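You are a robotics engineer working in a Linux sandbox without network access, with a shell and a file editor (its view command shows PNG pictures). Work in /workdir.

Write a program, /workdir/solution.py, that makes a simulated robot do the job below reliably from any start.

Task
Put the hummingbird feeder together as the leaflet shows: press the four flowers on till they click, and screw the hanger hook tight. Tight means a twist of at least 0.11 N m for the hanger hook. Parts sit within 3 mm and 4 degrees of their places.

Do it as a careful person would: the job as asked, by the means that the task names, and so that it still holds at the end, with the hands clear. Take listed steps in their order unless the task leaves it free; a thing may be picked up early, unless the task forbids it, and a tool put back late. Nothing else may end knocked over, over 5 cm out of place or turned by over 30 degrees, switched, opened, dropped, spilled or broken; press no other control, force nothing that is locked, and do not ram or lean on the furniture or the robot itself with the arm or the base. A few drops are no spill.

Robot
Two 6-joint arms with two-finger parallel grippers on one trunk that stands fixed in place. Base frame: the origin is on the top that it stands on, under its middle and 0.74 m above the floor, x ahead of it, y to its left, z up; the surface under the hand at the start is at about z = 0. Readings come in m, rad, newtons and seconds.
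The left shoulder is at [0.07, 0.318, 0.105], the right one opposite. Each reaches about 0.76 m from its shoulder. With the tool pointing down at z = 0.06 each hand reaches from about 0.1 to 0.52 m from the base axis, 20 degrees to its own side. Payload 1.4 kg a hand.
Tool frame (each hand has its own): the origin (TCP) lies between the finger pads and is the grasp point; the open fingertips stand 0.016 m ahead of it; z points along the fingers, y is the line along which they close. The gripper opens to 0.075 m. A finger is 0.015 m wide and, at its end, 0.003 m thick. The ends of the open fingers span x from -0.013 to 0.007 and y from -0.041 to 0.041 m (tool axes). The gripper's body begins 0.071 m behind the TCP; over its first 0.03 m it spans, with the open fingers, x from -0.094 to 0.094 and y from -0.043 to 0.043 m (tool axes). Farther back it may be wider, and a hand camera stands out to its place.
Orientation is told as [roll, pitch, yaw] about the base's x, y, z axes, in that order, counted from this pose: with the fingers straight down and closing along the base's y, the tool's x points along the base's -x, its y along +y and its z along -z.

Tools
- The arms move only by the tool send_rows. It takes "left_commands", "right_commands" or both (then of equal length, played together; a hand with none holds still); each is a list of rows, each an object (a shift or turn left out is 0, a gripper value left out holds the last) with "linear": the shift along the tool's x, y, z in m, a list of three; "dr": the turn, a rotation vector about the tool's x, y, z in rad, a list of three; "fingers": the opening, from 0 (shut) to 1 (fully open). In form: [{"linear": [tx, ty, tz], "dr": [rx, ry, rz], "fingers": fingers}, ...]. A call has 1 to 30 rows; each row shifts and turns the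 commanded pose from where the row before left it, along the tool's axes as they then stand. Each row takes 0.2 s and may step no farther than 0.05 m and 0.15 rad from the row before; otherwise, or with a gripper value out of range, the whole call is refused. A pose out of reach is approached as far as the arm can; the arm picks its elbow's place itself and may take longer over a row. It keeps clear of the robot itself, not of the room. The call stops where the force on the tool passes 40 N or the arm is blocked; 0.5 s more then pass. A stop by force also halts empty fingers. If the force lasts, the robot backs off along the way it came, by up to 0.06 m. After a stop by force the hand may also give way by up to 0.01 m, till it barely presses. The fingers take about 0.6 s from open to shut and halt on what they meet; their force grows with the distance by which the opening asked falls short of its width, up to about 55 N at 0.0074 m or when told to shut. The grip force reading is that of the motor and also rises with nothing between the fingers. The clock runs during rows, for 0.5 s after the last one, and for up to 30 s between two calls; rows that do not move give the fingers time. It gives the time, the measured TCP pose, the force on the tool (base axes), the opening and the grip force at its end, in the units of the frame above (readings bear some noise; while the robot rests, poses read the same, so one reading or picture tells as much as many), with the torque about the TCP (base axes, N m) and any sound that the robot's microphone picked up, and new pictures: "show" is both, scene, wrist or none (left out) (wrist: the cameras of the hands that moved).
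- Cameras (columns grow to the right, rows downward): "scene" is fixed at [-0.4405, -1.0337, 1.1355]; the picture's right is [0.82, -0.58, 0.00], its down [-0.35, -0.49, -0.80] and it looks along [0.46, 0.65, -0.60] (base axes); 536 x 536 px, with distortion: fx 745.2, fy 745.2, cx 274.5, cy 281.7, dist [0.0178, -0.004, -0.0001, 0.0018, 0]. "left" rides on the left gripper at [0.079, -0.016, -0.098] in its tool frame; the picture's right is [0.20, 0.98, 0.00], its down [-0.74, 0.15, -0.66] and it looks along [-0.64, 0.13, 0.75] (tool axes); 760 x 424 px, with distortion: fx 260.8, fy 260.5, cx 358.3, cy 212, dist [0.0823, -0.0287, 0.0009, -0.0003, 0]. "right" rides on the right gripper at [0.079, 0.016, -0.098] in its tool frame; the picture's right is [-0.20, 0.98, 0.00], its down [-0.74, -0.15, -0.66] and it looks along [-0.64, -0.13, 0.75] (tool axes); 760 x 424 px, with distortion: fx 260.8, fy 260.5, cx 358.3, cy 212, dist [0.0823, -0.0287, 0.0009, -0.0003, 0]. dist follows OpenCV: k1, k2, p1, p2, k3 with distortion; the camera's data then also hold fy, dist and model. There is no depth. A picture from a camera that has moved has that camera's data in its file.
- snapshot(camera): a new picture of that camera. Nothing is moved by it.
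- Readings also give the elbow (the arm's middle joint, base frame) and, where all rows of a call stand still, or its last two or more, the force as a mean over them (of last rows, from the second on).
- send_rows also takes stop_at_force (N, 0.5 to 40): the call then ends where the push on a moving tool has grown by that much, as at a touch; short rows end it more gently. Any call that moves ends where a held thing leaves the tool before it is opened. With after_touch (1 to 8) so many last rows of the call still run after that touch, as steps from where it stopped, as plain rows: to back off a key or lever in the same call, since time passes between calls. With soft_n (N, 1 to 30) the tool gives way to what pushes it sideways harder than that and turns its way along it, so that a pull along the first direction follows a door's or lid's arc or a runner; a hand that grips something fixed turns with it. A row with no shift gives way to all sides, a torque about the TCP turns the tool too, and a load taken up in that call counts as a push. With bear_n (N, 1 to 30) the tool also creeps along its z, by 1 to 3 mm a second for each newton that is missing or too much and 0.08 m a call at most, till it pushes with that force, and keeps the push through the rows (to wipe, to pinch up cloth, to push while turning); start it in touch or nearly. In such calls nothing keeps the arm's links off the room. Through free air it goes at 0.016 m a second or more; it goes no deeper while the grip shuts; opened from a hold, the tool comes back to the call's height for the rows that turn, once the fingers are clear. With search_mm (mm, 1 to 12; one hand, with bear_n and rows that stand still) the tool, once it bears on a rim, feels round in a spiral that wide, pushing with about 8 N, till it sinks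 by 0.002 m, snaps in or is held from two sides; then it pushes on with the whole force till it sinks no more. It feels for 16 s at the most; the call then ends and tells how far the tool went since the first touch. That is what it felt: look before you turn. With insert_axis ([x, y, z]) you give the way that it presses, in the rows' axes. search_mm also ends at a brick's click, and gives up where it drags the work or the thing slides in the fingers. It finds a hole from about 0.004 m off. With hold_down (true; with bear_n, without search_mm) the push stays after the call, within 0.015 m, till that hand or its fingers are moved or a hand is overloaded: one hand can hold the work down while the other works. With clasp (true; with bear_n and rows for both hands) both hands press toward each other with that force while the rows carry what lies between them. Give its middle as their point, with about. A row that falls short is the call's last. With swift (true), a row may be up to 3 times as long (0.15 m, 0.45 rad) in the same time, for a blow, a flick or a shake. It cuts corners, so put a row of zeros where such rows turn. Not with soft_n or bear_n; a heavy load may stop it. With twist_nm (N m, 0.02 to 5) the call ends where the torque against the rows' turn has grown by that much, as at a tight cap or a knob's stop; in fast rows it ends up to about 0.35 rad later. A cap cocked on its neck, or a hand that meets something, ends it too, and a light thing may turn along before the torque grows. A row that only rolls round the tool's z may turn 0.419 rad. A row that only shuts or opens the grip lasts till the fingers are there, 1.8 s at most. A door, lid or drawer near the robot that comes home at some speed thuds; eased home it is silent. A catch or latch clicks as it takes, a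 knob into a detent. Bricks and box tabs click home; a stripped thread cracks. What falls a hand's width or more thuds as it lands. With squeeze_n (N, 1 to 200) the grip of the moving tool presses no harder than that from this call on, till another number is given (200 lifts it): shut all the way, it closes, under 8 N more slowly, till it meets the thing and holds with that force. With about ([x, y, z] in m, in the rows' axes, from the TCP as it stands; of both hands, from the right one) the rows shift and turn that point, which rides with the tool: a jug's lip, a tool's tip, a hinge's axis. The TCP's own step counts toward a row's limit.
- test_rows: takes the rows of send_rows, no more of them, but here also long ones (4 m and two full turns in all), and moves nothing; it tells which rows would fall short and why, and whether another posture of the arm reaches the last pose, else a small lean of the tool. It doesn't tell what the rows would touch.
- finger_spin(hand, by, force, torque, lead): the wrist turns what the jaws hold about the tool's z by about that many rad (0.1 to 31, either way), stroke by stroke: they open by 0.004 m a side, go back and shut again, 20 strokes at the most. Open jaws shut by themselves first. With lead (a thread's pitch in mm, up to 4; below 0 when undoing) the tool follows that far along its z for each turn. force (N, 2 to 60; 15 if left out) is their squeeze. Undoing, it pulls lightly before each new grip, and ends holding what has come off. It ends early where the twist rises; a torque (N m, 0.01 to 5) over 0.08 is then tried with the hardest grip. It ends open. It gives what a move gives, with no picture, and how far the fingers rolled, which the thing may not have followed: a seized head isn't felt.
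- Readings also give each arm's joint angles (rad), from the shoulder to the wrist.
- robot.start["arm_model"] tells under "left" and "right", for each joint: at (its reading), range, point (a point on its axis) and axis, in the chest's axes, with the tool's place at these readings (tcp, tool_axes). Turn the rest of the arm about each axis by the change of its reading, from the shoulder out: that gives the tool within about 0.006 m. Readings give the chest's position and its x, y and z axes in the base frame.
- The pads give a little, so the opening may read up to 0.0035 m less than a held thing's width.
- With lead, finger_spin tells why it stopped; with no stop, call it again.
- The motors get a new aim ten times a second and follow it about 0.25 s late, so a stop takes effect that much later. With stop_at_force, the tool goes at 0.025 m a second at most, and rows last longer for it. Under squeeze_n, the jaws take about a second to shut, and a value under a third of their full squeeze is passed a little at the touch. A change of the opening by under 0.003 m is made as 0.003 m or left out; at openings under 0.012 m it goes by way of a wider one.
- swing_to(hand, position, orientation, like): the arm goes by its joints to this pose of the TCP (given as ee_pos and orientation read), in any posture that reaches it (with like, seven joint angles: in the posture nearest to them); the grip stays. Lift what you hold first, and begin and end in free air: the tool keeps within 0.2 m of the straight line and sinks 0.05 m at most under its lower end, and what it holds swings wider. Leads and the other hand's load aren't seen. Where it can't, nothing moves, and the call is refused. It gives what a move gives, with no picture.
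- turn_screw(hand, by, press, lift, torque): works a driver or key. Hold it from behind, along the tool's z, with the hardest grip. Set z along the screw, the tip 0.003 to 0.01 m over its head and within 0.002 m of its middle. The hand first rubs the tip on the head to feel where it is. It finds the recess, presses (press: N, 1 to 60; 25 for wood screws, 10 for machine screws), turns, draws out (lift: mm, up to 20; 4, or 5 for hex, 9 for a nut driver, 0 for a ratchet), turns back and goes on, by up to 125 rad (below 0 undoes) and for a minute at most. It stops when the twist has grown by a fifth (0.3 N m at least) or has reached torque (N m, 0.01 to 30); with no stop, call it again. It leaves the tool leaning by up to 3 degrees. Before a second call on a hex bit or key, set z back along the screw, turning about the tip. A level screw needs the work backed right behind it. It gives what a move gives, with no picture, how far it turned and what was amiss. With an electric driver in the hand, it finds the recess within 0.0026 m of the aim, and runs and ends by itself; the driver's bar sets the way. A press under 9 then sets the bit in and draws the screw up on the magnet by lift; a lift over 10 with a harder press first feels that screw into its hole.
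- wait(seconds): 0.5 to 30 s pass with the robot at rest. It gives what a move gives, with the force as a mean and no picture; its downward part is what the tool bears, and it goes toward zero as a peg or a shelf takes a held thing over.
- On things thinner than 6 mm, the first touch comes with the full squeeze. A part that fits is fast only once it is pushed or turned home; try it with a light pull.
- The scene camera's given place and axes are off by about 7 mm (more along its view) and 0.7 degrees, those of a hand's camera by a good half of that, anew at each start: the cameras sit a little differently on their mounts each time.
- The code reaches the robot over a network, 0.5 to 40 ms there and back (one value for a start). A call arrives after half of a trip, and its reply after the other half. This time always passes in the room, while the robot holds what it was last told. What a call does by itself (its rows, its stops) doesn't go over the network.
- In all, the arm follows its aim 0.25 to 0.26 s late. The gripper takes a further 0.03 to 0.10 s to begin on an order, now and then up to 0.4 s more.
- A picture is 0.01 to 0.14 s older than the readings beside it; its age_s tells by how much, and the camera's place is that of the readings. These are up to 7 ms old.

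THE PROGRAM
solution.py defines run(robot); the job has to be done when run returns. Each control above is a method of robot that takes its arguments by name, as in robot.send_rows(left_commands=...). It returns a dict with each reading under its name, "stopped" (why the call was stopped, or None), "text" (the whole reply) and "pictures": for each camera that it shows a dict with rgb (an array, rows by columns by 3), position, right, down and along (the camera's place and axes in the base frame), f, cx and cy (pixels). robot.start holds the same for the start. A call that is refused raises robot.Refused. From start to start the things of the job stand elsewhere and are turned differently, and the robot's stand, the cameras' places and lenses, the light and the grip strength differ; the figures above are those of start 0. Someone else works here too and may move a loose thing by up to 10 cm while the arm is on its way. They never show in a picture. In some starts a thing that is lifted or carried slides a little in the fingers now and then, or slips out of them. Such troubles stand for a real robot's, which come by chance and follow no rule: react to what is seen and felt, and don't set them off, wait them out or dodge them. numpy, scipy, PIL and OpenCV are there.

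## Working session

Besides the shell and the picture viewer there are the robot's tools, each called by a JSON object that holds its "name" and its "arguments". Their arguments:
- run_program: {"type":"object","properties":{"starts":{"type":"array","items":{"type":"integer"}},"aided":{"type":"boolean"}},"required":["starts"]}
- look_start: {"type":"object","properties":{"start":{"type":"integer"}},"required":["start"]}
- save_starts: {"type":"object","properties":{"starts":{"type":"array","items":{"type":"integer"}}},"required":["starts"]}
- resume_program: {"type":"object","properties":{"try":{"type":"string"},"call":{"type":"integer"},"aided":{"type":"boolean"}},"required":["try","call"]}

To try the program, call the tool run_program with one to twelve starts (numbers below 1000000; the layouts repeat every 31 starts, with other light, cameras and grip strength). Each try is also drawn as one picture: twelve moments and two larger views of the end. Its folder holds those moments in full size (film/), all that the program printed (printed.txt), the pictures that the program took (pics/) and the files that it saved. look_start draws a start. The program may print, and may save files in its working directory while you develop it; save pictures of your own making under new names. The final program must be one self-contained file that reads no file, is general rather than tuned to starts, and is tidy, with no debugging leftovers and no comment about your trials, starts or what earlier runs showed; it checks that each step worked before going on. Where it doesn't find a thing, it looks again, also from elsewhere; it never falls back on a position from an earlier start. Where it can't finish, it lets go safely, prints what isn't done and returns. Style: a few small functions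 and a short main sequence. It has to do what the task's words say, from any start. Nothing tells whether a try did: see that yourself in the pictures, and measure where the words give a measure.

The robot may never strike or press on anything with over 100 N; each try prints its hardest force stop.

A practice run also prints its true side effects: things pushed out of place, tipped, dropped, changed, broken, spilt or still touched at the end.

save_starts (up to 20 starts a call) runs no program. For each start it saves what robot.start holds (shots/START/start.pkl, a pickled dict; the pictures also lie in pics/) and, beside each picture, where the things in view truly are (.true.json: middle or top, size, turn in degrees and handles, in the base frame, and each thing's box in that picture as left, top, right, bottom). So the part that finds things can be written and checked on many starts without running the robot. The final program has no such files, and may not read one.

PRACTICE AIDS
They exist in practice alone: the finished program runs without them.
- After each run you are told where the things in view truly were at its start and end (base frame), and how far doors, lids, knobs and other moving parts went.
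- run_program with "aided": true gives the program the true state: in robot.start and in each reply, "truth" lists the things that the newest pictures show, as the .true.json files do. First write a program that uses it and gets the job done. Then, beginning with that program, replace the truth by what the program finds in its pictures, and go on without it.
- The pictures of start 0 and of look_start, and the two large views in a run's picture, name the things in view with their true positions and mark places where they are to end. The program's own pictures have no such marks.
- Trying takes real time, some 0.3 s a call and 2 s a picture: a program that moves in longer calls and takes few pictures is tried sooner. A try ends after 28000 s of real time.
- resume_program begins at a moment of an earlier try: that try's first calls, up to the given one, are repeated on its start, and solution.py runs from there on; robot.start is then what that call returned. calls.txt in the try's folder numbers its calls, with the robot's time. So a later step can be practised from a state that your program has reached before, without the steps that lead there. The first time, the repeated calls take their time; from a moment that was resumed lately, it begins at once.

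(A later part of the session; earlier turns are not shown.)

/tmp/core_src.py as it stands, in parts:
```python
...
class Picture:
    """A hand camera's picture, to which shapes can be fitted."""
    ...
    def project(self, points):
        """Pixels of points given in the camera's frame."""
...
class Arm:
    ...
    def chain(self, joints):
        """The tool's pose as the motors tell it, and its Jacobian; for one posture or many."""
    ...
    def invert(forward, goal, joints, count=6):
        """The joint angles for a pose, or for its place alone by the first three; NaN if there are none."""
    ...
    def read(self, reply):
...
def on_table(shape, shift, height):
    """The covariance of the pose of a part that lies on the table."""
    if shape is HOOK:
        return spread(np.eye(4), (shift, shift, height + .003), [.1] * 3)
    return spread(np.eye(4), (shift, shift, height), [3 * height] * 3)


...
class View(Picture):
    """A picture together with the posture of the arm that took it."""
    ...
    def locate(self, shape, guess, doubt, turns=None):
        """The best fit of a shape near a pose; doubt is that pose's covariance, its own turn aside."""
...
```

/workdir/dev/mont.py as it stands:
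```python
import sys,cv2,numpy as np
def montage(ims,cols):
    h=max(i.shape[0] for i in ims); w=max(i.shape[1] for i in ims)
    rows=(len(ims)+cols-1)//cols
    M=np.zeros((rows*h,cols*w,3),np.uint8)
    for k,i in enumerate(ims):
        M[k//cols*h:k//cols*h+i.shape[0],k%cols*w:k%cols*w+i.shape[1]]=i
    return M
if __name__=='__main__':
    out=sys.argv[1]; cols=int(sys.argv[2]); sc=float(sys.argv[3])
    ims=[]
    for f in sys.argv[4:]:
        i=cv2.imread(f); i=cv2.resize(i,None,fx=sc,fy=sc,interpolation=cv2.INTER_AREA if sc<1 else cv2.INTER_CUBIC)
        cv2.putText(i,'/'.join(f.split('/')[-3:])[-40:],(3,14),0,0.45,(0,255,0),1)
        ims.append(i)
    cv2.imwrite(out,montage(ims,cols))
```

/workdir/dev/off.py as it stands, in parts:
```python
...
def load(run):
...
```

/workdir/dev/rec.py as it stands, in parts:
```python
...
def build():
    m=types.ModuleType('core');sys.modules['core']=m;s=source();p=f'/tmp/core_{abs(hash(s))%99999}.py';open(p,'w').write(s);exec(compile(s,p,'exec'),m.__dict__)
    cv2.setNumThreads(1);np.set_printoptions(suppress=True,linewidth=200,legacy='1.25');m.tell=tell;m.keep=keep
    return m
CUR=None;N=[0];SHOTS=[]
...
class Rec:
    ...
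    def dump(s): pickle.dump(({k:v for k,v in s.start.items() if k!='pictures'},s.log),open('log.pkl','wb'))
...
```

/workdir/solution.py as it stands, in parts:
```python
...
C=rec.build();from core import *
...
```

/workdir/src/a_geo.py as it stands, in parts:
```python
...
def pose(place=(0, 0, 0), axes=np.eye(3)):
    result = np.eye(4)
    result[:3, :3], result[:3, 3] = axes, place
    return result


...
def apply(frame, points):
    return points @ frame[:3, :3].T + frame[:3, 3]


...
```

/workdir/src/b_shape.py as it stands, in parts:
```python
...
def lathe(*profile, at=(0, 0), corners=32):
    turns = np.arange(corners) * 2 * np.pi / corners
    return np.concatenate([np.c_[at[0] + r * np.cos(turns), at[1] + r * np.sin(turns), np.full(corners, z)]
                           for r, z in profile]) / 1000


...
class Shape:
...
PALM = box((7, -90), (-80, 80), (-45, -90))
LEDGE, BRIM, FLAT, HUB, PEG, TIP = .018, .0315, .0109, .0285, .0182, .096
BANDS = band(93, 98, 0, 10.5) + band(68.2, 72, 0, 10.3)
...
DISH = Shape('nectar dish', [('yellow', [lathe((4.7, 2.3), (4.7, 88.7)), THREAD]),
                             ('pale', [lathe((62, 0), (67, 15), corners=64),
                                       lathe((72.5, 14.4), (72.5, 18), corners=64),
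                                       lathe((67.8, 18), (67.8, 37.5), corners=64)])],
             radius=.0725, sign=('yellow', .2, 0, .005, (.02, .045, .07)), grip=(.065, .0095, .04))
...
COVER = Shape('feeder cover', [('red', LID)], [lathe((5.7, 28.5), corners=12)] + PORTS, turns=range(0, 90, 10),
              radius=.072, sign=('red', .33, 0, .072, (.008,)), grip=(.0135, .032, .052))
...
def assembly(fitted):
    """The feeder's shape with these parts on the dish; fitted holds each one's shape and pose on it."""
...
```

View /workdir/dev/lay.png

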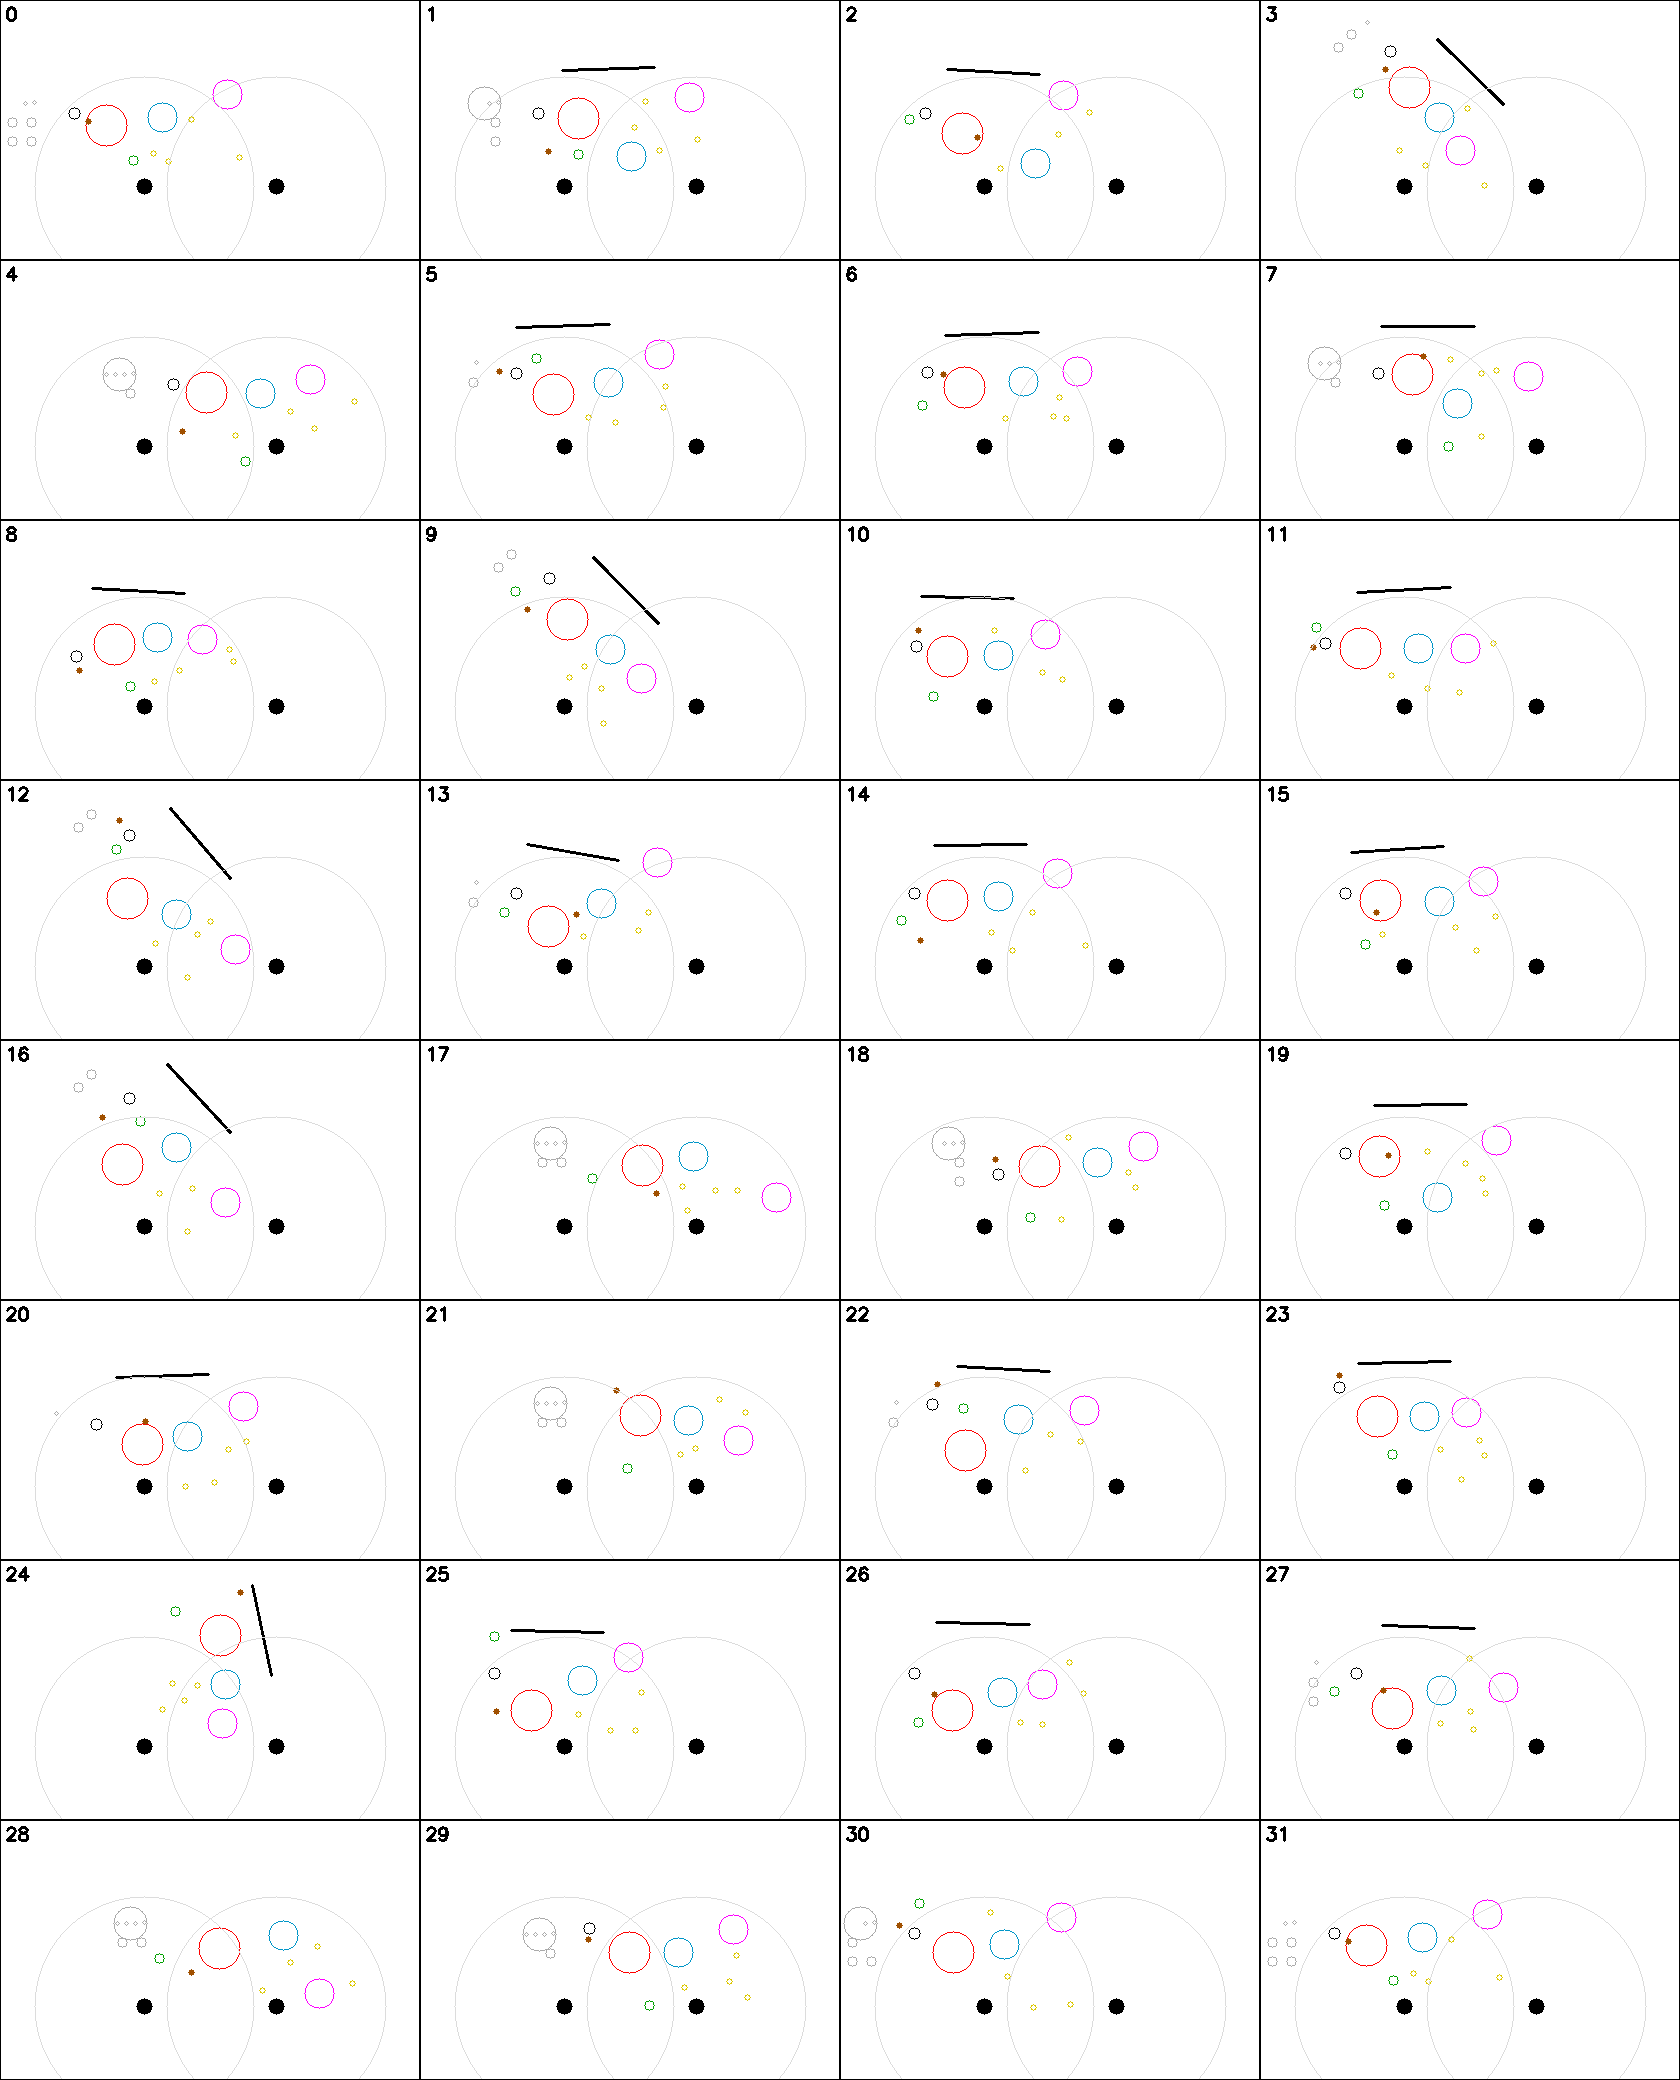

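```bash
cd /workdir; a=$(ls runs/009_start5/pics/*right.png | tail -1); b=$(ls runs/009_start22/pics/*left.png | tail -1); c=$(ls runs/009_start1/pics/*right.png | tail -1); d=$(ls runs/009_start22/pics/*left.png | tail -4 | head -1); python dev/mont.py dev/a.png 2 1.2 $a $b $c $d; echo $a $b $c $d
```

```text
runs/009_start5/pics/132_right.png runs/009_start22/pics/134_left.png runs/009_start1/pics/199_right.png runs/009_start22/pics/094_left.png
```

View /workdir/dev/a.png

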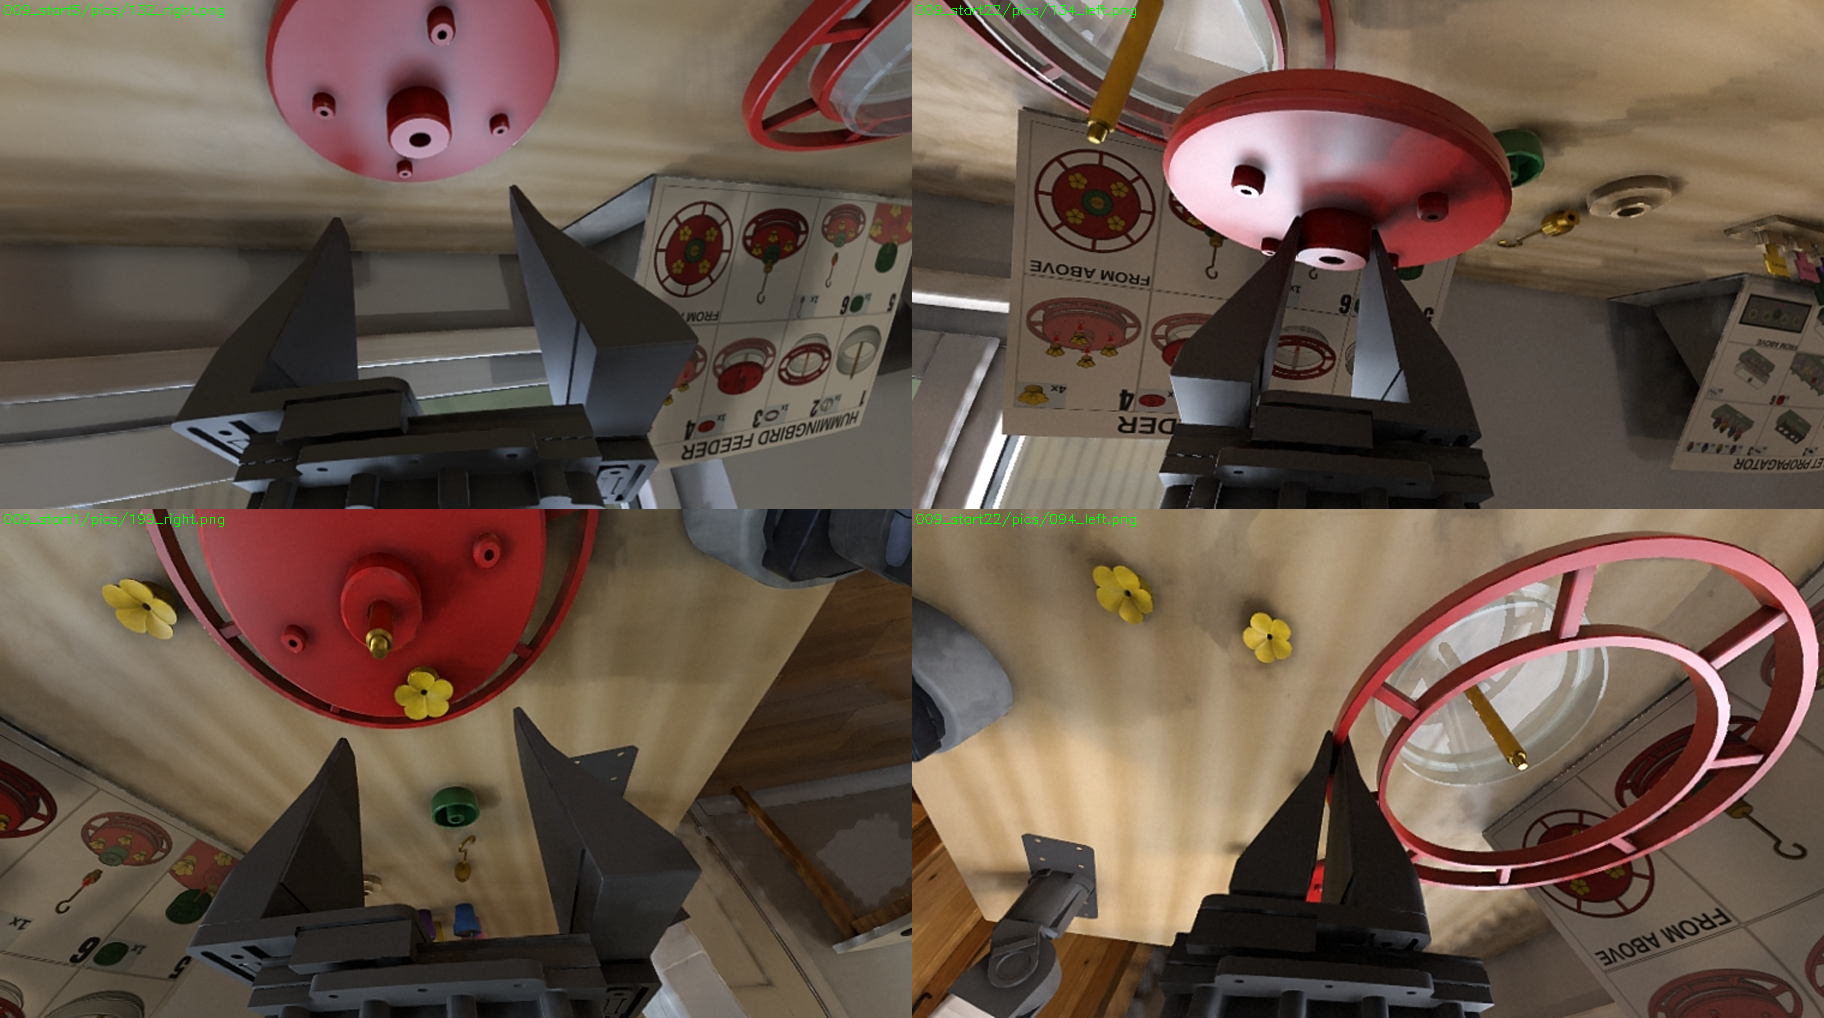

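```bash
cd /workdir; cat runs/009_start1/pics/199_right.json; echo; head -12 runs/009_start1/calls.txt; python - <<'E'
import pickle
st,log=pickle.load(open('runs/009_start1/log.pkl','rb'))
print(st.keys())
for t in st['truth']: print(t)
print(log[-1][2].keys());print(log[-1][2]['text'][:1500]);print(log[163][2]['text'])
print(st['arm_model']['left'])
E
```

```text
{"position": [0.1658, -0.0601, 0.2002], "right": [-0.9486, 0.3006, 0.0989], "down": [0.2671, 0.5927, 0.7599], "along": [0.1698, 0.7473, -0.6425], "f": 260.8, "cx": 358.3, "cy": 212.0, "fy": 260.5, "dist": [0.0823, -0.0287, 0.0009, -0.0003, 0], "model": "radial", "age_s": 0.038}
1 0.8 s swing_to
2 3.5 s send_rows
3 4.2 s swing_to
4 7.0 s send_rows
5 13.3 s send_rows
6 14.4 s wait
7 14.4 s snapshot
8 16.8 s send_rows
9 17.8 s wait
10 17.8 s snapshot
11 20.2 s send_rows
12 21.2 s wait
dict_keys(['stopped', 'text', 't', 'left_ee_pos', 'left_orientation', 'left_contact_force', 'left_moment', 'left_grip_width', 'left_grasp_force', 'left_joint angles', 'left_elbow', 'right_ee_pos', 'right_orientation', 'right_contact_force', 'right_moment', 'right_grip_width', 'right_grasp_force', 'right_joint angles', 'right_elbow', 'chest position', 'chest axes', 'truth', 'arm_model'])
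{'name': 'nectar dish', 'centre': [0.197, -0.005, 0.048], 'size': [0.145, 0.145, 0.096], 'yaw': -108.0, 'tilt': 0, 'foot_top_z': [0.0, 0.096]}
{'name': 'perch ring', 'centre': [0.371, 0.234, 0.006], 'size': [0.196, 0.196, 0.011], 'yaw': -89.0, 'tilt': 0, 'foot_top_z': [0.0, 0.011]}
{'name': 'feeder cover', 'centre': [0.465, -0.269, 0.015], 'size': [0.144, 0.144, 0.029], 'yaw': 109.0, 'tilt': 0, 'foot_top_z': [0.0, 0.029]}
{'name': 'ant moat', 'centre': [0.209, 0.234, 0.013], 'size': [0.051, 0.051, 0.026], 'yaw': -78.0, 'tilt': 0, 'foot_top_z': [0.0, 0.026]}
{'name': 'feeder flower', 'centre': [0.224, -0.136, 0.008], 'size': [0.03, 0.03, 0.016], 'yaw': 11.0, 'tilt': 0, 'foot_top_z': [0.0, 0.016]}
{'name': 'feeder flower', 'centre': [0.276, -0.308, 0.008], 'size': [0.03, 0.03, 0.016], 'yaw': 105.0, 'tilt': 0, 'foot_top_z': [0.0, 0.016]}
{'name': 'feeder flower', 'centre': [0.33, -0.02, 0.008], 'size': [0.03, 0.03, 0.016], 'yaw': 179.0, 'tilt': 0, 'foot_top_z': [0.0, 0.016]}
{'name': 'feeder flower', 'centre': [0.446, -0.069, 0.008], 'size': [0.03, 0.03, 0.016], 'yaw': 11.0, 'tilt': 0, 'foot_top_z': [0.0, 0.016]}
{'name': 'hanger hook', 'centre': [0.222, 0.371, 0.011], 'size': [0.031, 0.025, 0.117], 'yaw': -17.0, 'tilt': 92, 'foot_top_z': [-0.011, 0.032]}
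{'name': 'hook block', 'centre': [0.395, 0.415, 0.01], 'size': [0.056, 0.056, 0.02], 'yaw': -90.0, 'tilt': 0, 'foot_top_z': [0.0, 0.02]}
{'name': 'feeder leaflet', 'centre': [0.594, 0.099, 0.133], 'size': [0.42, 0.193, 0.265], 'yaw': -88.0, 'tilt': 0, 'foot_top_z': [0.0, 0.265]}
{'name': 'yellow plant label', 'centre': [0.441, 0.6, 0.03], 'size': [0.026, 0.002, 0.044], 'yaw': -90.0, 'tilt': 1, 'foot_top_z': [0.008, 0.052]}
{'name': 'purple pot', 'centre': [0.352, 0.612, 0.037], 'size': [0.052, 0.052, 0.074], 'yaw': -90.0, 'tilt': 0, 'foot_top_z': [0.0, 0.074]}
{'name': 'blue pot', 'centre': [0.265, 0.612, 0.037], 'size': [0.052, 0.052, 0.074], 'yaw': -90.0, 'tilt': 0, 'foot_top_z': [0.0, 0.074]}
{'name': 'pink plant label', 'centre': [0.439, 0.64, 0.03], 'size': [0.026, 0.002, 0.044], 'yaw': -90.0, 'tilt': 1, 'foot_top_z': [0.008, 0.052]}
{'name': 'label stand', 'centre': [0.44, 0.66, 0.011], 'size': [0.16, 0.04, 0.022], 'yaw': -90.0, 'tilt': 0, 'foot_top_z': [0.0, 0.022]}
dict_keys(['stopped', 'text', 'taken', 'truth'])
taken
t: 258.6
left_ee_pos: [0.2406, 0.2425, 0.2076]
left_orientation: [-0.012, -0.255, -0.293]
left_contact_force: [0.3, -0.8, 0.8]
left_moment: [0.02, -0.08, -0.07]
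left_grip_width: 0.075
left_grasp_force: 0.1
left_joint angles: [0.298, -0.318, 0.0, 1.742, 1.463, 1.56, 0.005]
left_elbow: [0.0001, 0.3178, 0.3559]
right_ee_pos: [0.1874, 0.0358, 0.0689]
right_orientation: [0.047, -0.203, 1.442]
right_contact_force: [-1.1, 2.1, 17.0]
right_moment: [-0.19, -0.04, -0.03]
right_grip_width: 0.0286
right_grasp_force: 60.1
right_joint angles: [1.194, 0.34, 0.0, 1.634, 0.984, 1.477, -0.244]
right_elbow: [0.0999, -0.2, 0.3539]
right joints allow a turn about the tool's z of: [2.443, -1.745]
chest position: [0.0001, -0.0001, 0.1052]
chest axes: [[1.0, 0.0, 0.0001], [0.0, 1.0, 0.0], [-0.0001, 0.0, 1.0]]
heard: snap
{'at': [0.01152, 0.43354, 0.0, 1.33029, 1.37864, 1.55299, 0.0178], 'range': [[-2.58309, 3.01942], [-1.53589, 2.05949], [0.0, 0.0], [0.03491, 3.05433], [-1.53589, 1.53589], [0.03491, 3.10669], [-2.05949, 2.05949]], 'point': [[0.06, 0.3, -0.0409], [0.08, 0.2997, 0.0], [0.08, 0.2997, 0.0], [0.1909, 0.2985, 0.2396], [0.4428, 0.2956, 0.2515], [0.4823, 0.2951, 0.1775], [0.4427, 0.295, 0.1422]], 'axis': [[0.0, 0.0, -1.0], [0.0115, 0.9999, 0.0], [0.0, 0.0, 0.0], [0.0115, 0.9999, 0.0], [0.0115, 0.9999, 0.0], [0.9999, -0.0115, -0.0008], [0.001, 0.0178, 0.9998]], 'slides': [False, False, False, False, False, False, False], 'tcp': [0.3986, 0.2923, 0.0113], 'tool_axes': [[-1.0, -0.0063, 0.0011], [-0.0063, 0.9998, -0.0178], [-0.001, -0.0178, -0.9998]]}
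```

```bash
cd /workdir; cat >> dev/rec.py <<'E'
class Replay:
    """a robot that answers from a run's log"""
    class Refused(Exception): pass
    def __init__(s,run):
        s.start,s.log=pickle.load(open(run+'/log.pkl','rb'));s.k=0
        s.pics=[f for f in sorted(glob.glob(run+'/pics/*.png'),key=lambda f:int(os.path.basename(f).split('_')[0])) if not os.path.basename(f).startswith('000')]
    def __getattr__(s,name):
        if name.startswith('__'): raise AttributeError(name)
        def call(**kw):
            n,k,r=s.log[s.k];s.k+=1;assert n==name,(s.k,n,name)
            if n=='snapshot': r={**r,'pictures':{kw['camera']:load_pic(s.pics.pop(0))}}
            return r
        return call
def load_pic(f):
    import json
    d=json.load(open(f[:-4]+'.json'));d['rgb']=cv2.imread(f)[:,:,::-1].copy();d['file']=f;return d
E
cat > dev/r1.py <<'E'
import sys,pickle,os;sys.path.insert(0,'/workdir/dev')
import rec
run=os.path.abspath(sys.argv[1]);os.makedirs('/tmp/rp',exist_ok=True);os.chdir('/tmp/rp')
src=open(run+'/solution.py').read();G={};exec(src,G)
import core as C,numpy as np
L=[];old=C.View.locate
def loc(s,shape,guess,doubt,turns=None):
    r=old(s,shape,guess,doubt,turns)
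    if sys._getframe(1).f_code.co_name!='search' and 'listcomp' not in sys._getframe(1).f_code.co_name:
        L.append(dict(file=s.data['file'],by=sys._getframe(1).f_code.co_name,name=shape.name,fitted=None,eye=s.eye,guess=guess,doubt=doubt,turns=turns,hidden=np.packbits(s.hidden>0),q=r.quality,frame=r.frame,opening=s.opening,truth=rec.CUR.truth,mount=s.arm.mount))
    return r
C.View.locate=loc
try: G['run'](rec.Replay(run))
except Exception as e: print(repr(e))
pickle.dump(L,open(run+'/fits.pkl','wb'))
E
for s in 1 5 22 29; do python dev/r1.py runs/009_start$s | tail -2; done
```

```text
   spot feeder 0.59 [1.  0.2 1.3]
  [171 266s] done e[0. 0. 0.] 0.0d f[ 0  2 -3] w75.0 | true z 46 tilt 0 off [0 0] dish [0.198, -0.005] t0
   spot feeder cover 0.49 [ 4.5  3.  -7. ]
Trouble('the feeder cover is gone')
   spot feeder 0.38 [ 0.3  0.3 -2.2]
Trouble('the feeder is gone')
["right hand out of reach, approached as far as the arm can: row 18 (row 18: the arm would meet the robot's body; short by 0.007 m and 0.087 rad)"]
Trouble('the right arm was stopped: out of reach')
```

```bash
cd /workdir; sed -i 's/LEDGE, BRIM, FLAT, HUB, PEG, TIP = .018, .0315/LEDGE, BRIM, FLAT, HUB, PEG, TIP = .018, .0353/' src/b_shape.py; cat > dev/fo.py <<'E'
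"""offline fits"""
import sys,pickle,glob;sys.path.insert(0,'/workdir/dev')
import rec
C=rec.build();from core import *
from mont import montage
class FV(View):
    eye=None
    def __init__(s,e):
        Picture.__init__(s,rec.load_pic(e['file']));s.eye=e['eye'];s.arm=s.joints=s.lead=None
        s.hidden=np.unpackbits(e['hidden'])[:424*760].reshape(424,760).astype(np.float32)
def fits(*runs): return [e for r in runs for f in sorted(glob.glob(f'/workdir/runs/{r}/fits.pkl')) for e in pickle.load(open(f,'rb'))]
def draw(c,tag='',W=620,H=420):
    R=c.dev_rows;uv=R[:,6:8];b=np.array([*np.maximum(uv.min(0)-12,0),*(uv.max(0)+12)]).astype(int)
    im=c.data['rgb'][b[1]:b[3],b[0]:b[2],::-1];k=min(W/im.shape[1],H/im.shape[0]);im=cv2.resize(im,None,fx=k,fy=k,interpolation=cv2.INTER_CUBIC)
    for q,o in zip(uv,R[:,5]): cv2.circle(im,tuple(np.round((q-b[:2])*k+(k-1)/2).astype(int)),1,(0,255,0) if abs(o)<1 else (255,0,0),-1)
    cv2.putText(im,tag,(3,14),0,.5,(255,255,255));return im
E
cat > dev/u1.py <<'E'
from fo import *
ims=[]
for e in fits('009*'):
    if e['name']=='nectar dish' and e['by']=='spot' or e['q']<.5 and e['name']=='feeder cover' and e['by']=='spot':
        v=FV(e);s=v.locate(DISH if 'dish' in e['name'] else COVER,e['guess'],e['doubt'],e['turns']);print(e['file'][-25:],s.quality,gap(e['guess'],v.eye@s.frame).round(4));ims.append(draw(v,e['file'][-25:]))
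cv2.imwrite('/workdir/dev/a.png',montage(ims,3))
E
python dev/u1.py
```

```text
_start1/pics/098_left.png 0.8502202643171806 [-0.0024 -0.0002  0.0034 -0.0041 -0.0006  0.0641]
start22/pics/094_left.png 0.7897435897435897 [ 0.0041 -0.0016 -0.0001 -0.0061 -0.0014  0.0138]
tart29/pics/104_right.png 0.8241042345276873 [ 0.0019  0.0001  0.0029  0.0013 -0.0081 -0.0403]
_start5/pics/103_left.png 0.8090909090909091 [-0.0011  0.0007  0.0036 -0.0075 -0.0009 -0.0423]
start5/pics/132_right.png 0.4875444839857651 [ 0.0045  0.003  -0.007   0.0047 -0.0073  0.133 ]
```

View /workdir/dev/a.png

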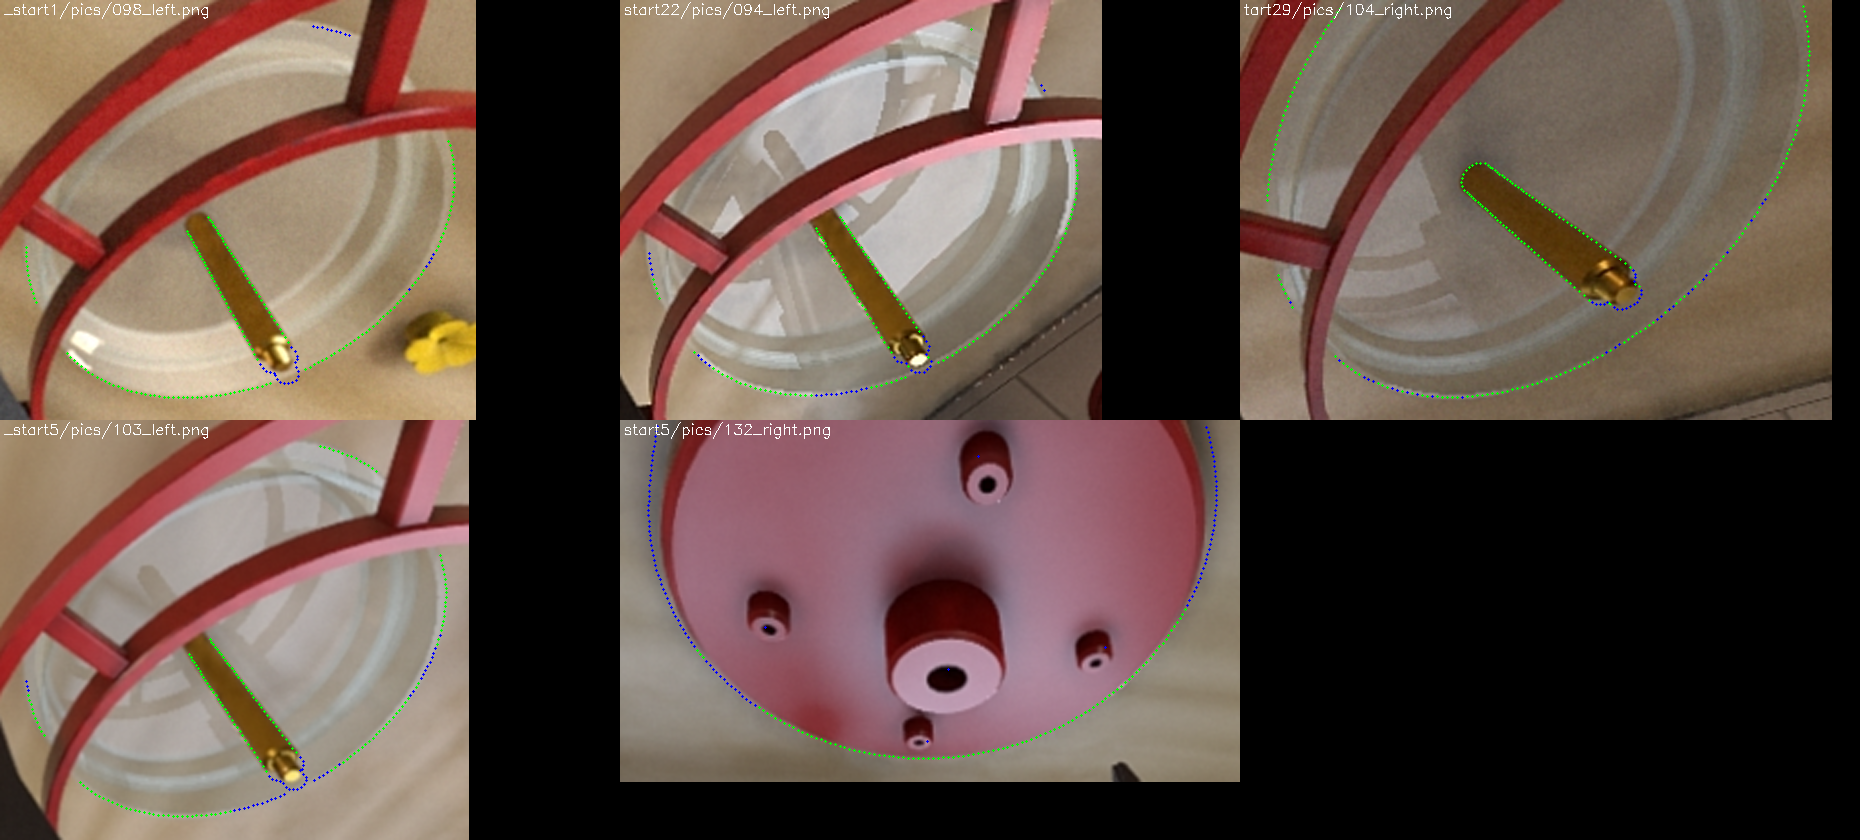

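```bash
cd /workdir; cat > dev/u2.py <<'E'
from fo import *
E=[e for e in fits('009*') if e['name']=='nectar dish' and e['by']=='spot'];V=[FV(e) for e in E]
for v in V: v.__dict__['m']=v.maps
FV.maps=property(lambda s:s.m)
def dish(p):
    rr,rh,sh,tr,tip,rod,fl=p
    return Shape('d',[('yellow',[lathe((rod,fl),(rod,sh)),lathe((tr,85),(tr,tip-1),(tr-.8,tip))]),('pale',[lathe((62,0),(67,15),corners=64),lathe((72.5,14.4),(72.5,18),corners=64),lathe((rr,18),(rr,rh),corners=64)])],sign=DISH.sign)
def score(p,show=False):
    s=dish(p);t=[];ims=[]
    for v,e in zip(V,E):
        r=v.locate(s,e['guess'],on_table(s,.008,.005));o=v.dev_rows[:,5]-v.dev_swell
        t.append(np.mean(np.minimum(np.nan_to_num(o,nan=2)**2,1.5**2)))
        if show: print(round(r.quality,2),round(v.dev_swell,2),(gap(e['guess'],v.eye@r.frame)*1e3).round(1));ims.append(draw(v))
    if show: cv2.imwrite('/workdir/dev/a.png',montage(ims,2))
    return np.mean(t)
p=np.array([67.8,37.5,88.7,2.8,96,4.7,2.3]);b=score(p,1);print(b)
for it in range(3):
    for k,st in ((1,1.5),(0,.5),(2,1),(3,.2),(5,.1),(6,1)):
        for sg in (-1,1):
            while True:
                q=p.copy();q[k]+=sg*st/(it+1);s=score(q)
                if s<b: b,p=s,q
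                else: break
    print(p,b)
score(p,1)
E
python dev/u2.py
```

```text
0.92 -0.25 [ -2.1   0.7   3.9 -20.4   3.4  25.8]
0.86 -0.13 [  2.6  -1.3   1.2 -18.5 -13.2  14.9]
0.96 -0.02 [  2.3   0.2   2.8   9.9 -26.1 -24.8]
0.84 -0.22 [ -1.4   0.8   4.  -15.4  -9.1  20.4]
0.4050626052047672
[67.3 40.5 88.7  2.8 96.   4.6  2.3] 0.34148748811126217
[67.3 40.5 88.7  2.8 96.   4.6  2.3] 0.34148748811126217
[67.3 40.5 88.7  2.8 96.   4.6  2.3] 0.34148748811126217
0.94 -0.14 [ -2.1   0.8   1.5 -21.3   2.8  30. ]
0.87 0.02 [  2.2  -1.2  -0.7 -14.9  -0.9  15.5]
0.93 0.16 [  2.4   0.1   0.7  -1.2 -12.1 -28.4]
0.89 -0.09 [ -1.6   0.8   1.7 -14.1  -6.  -47.7]
```

```bash
cd /workdir; python - <<'E'
import sys;sys.path.insert(0,'dev')
from fo import *
E=[e for e in fits('009*') if e['name']=='feeder' and e['by']=='spot']
for e in E: print(e['file'][-28:],round(e['q'],2))
ims=[]
for e in E:
    n=int(e['file'].split('/')[-1][:3]); 
    if n>135: continue
    v=FV(e);s=assembly([(RING,pose((0,0,LEDGE)))]);r=v.locate(s,e['guess'],on_table(s,.008,.005),range(0,45,9));print(e['file'][-28:],round(r.quality,2),(gap(e['guess'],v.eye@r.frame)*1e3).round(1))
    im=cv2.resize(v.data['rgb'][:,:,::-1],None,fx=2,fy=2,interpolation=cv2.INTER_CUBIC)
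    for pts,col in ((lathe((67.8,37.5),corners=60),(0,255,0)),(lathe((67.8,40.5),corners=60),(255,0,0)),(lathe((2,96),corners=8),(0,255,0)),(lathe((4.7,88.7),corners=12),(255,0,0))):
        for q in v.project(apply(r.frame,pts)): cv2.circle(im,tuple(np.round(q*2+.5).astype(int)),1,col,-1)
    c=v.project(apply(r.frame,.04*UP))*2;x=int(np.clip(c[0]-330,0,860));y=int(np.clip(c[1]-250,0,348));ims.append(im[y:y+500,x:x+660])
cv2.imwrite('dev/a.png',montage(ims[:6],3))
E
```

```text
009_start1/pics/121_left.png 0.84
09_start1/pics/139_right.png 0.92
09_start1/pics/155_right.png 0.7
09_start1/pics/170_right.png 0.66
09_start1/pics/199_right.png 0.59
09_start22/pics/117_left.png 0.83
09_start22/pics/134_left.png 0.38
9_start29/pics/128_right.png 0.94
9_start29/pics/142_right.png 0.96
9_start29/pics/161_right.png 0.67
009_start5/pics/125_left.png 0.86
009_start1/pics/121_left.png 0.84 [-0.1  0.1  0.1 -0.2 -2.1 -0.3]
09_start22/pics/117_left.png 0.84 [-0.3 -0.2 -0.4 -6.4  9.2  0.2]
09_start22/pics/134_left.png 0.37 [ 0.4  0.2 -2.6 -2.1  1.6  1.5]
9_start29/pics/128_right.png 0.94 [  0.1  -0.2   0.4 -11.8  -0.2   1.2]
009_start5/pics/125_left.png 0.86 [ 0.1 -0.1  1.5 -9.7  2.4  0.1]
```

View /workdir/dev/a.png

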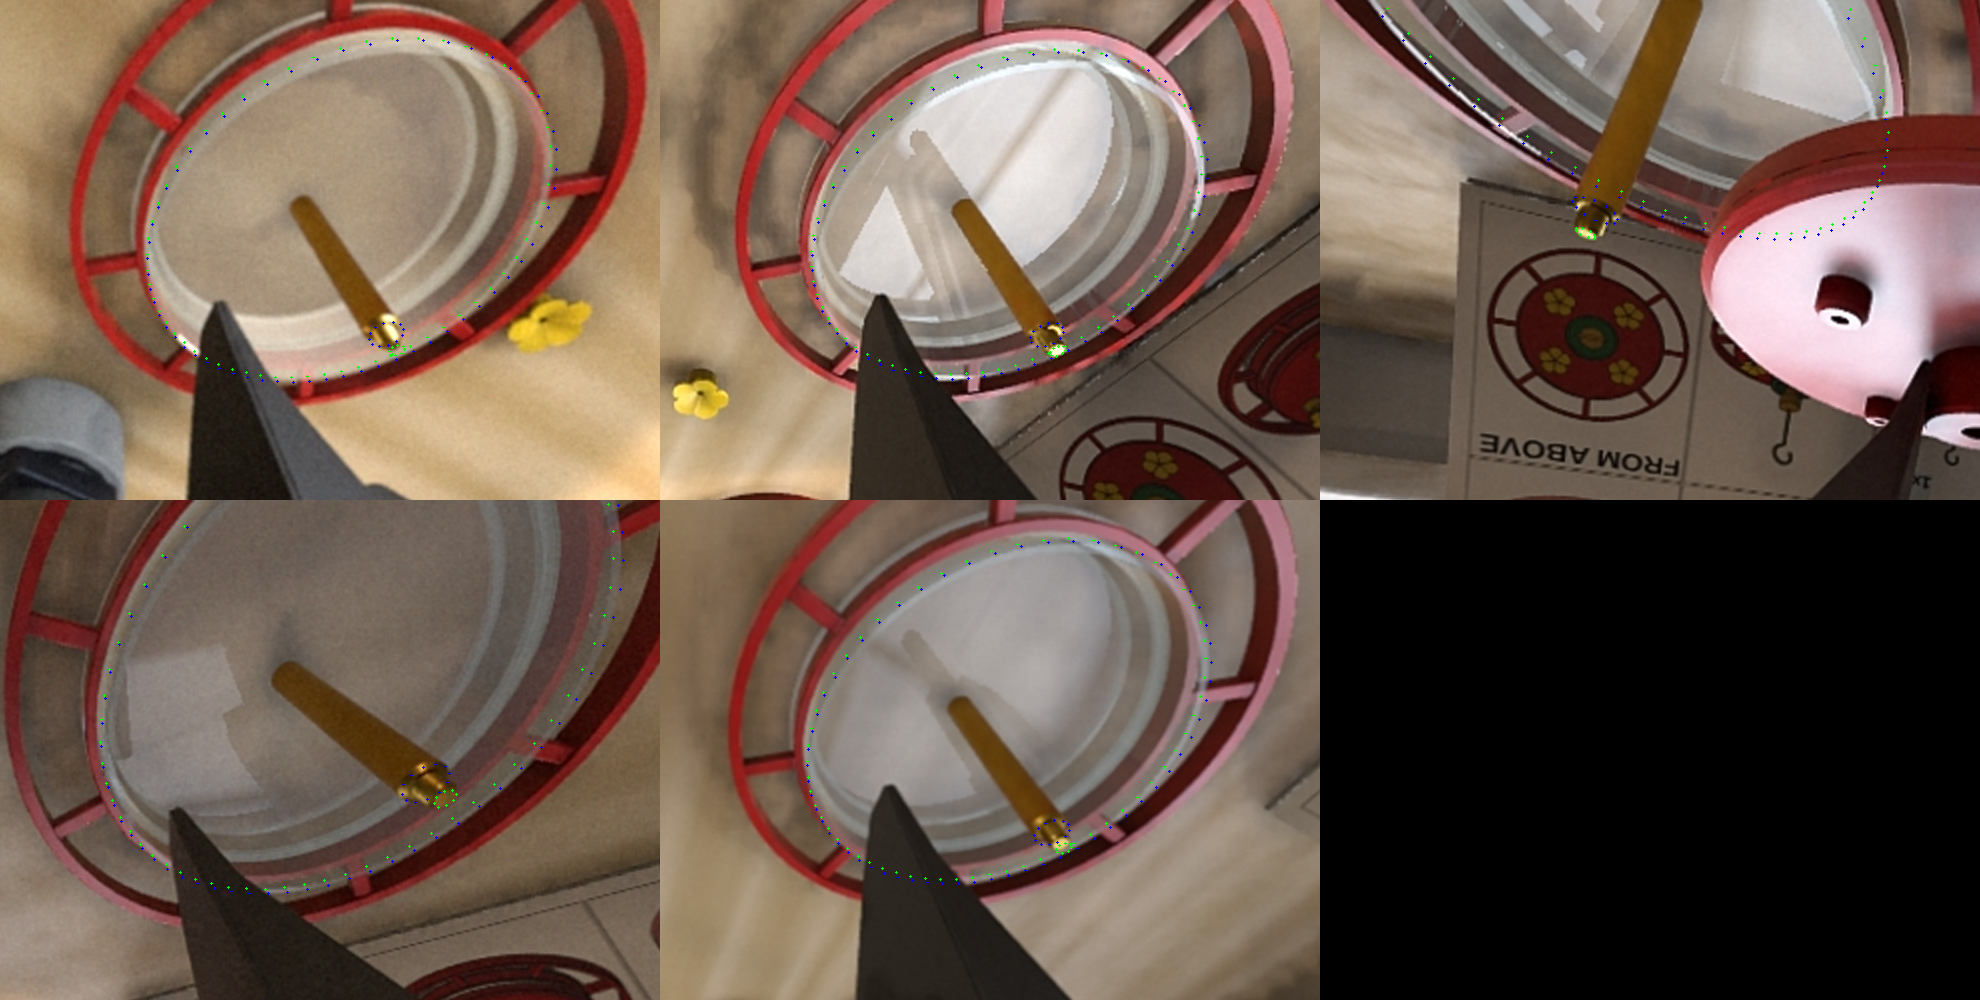

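```bash
cd /workdir; sed -i 's/lathe((67.8, 18), (67.8, 37.5), corners=64)/lathe((67.3, 18), (67.3, 40), corners=64)/' src/b_shape.py; cat > dev/u3.py <<'E'
from fo import *
class F: pass
X=[];Y=[]
for run in glob.glob('/workdir/runs/009*'):
    st,log=pickle.load(open(run+'/log.pkl','rb'));R=F();R.start=st;arms={h:Arm(R,h) for h in('left','right')};T={h:a.chain(a.joints)[0] for h,a in arms.items()}
    for n,(m,kw,r) in enumerate(log):
        if m=='send_rows' and 'out of reach' not in r['text']:
            for h,a in arms.items():
                if h+'_commands' not in kw: continue
                for row in kw[h+'_commands']:
                    T[h]=T[h]@pose(row.get('linear',(0,0,0)),rot(row.get('dr',(0,0,0))));a.aim=a.invert(a.chain,T[h],a.aim)
                a.read(r);J=a.chain(a.joints)[1];tau=-J.T@np.r_[r[h+'_contact_force'],r[h+'_moment']]
                if kw[h+'_commands'][-1]=={}: X.append(a.aim-a.joints);Y.append(tau)
                if run.endswith('start1') and 157<=n<=165: print(n+1,(X[-1]*1e3).round(),tau.round(2),r[h+'_contact_force'],r[h+'_moment'])
X=np.array(X);Y=np.array(Y)
for k in range(6): p=np.polyfit(X[:,k],Y[:,k],1);print(k,p,np.std(Y[:,k]-np.polyval(p,X[:,k])))
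E
python dev/u3.py
```

```text
158 [ -6.  25. -25.  17. -11.  -7.] [-0.34 -1.04 -2.81 -1.92  0.08 -0.17] [-3.9, -7.2, -2.6] [0.03, -0.09, -0.06]
159 [ -7.  22.  13. -22.  -2. -13.] [-0.54  1.    0.55 -0.26  0.27 -0.2 ] [-1.9, 0.1, 3.3] [-0.1, 0.01, -0.11]
160 [ -7.  24.  30. -44.   3. -16.] [-0.1   2.62  2.52  0.54  0.07 -0.06] [0.5, 2.5, 7.6] [-0.06, -0.01, -0.05]
161 [ -7.  26.  43. -59.   8. -13.] [-0.2   3.78  3.33  0.5   0.11 -0.11] [0.1, 2.5, 11.0] [-0.06, -0.05, -0.09]
162 [ -8.  40.  40. -58.  18.   5.] [-0.21  4.47  4.09  0.7   0.13  0.09] [0.9, 3.2, 13.1] [-0.09, 0.04, 0.1]
163 [ -7.  50.  40. -60.  10.   9.] [-0.49  4.77  4.06  0.46  0.26  0.01] [-0.3, 2.5, 14.1] [-0.1, 0.02, 0.07]
164 [ -7.  60.  38. -62.   3. -18.] [-0.61  5.66  4.55  0.26  0.27 -0.12] [-1.1, 2.1, 17.0] [-0.19, -0.04, -0.03]
165 [ -5.  65.  45. -73.  -7. -22.] [-0.54  5.65  4.01 -0.17  0.21 -0.16] [-1.8, 0.0, 16.9] [-0.11, -0.11, -0.07]
166 [ -6.  27. -11.  12. -19. -17.] [-0.57 -0.53 -2.69 -2.07  0.12 -0.2 ] [-4.9, -7.9, -1.1] [0.1, -0.2, -0.07]
0 [32.93661884 -0.05542628] 0.2642335894277146
1 [23.56742102  0.12633109] 1.0919837667440462
2 [77.95757248  0.05666646] 0.8280965044179618
3 [-0.2428944   0.04930659] 1.0439845658645877
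4 [1.77036654 0.00408965] 0.2566363249938763
5 [5.97097615 0.00976911] 0.11217629985926716
```

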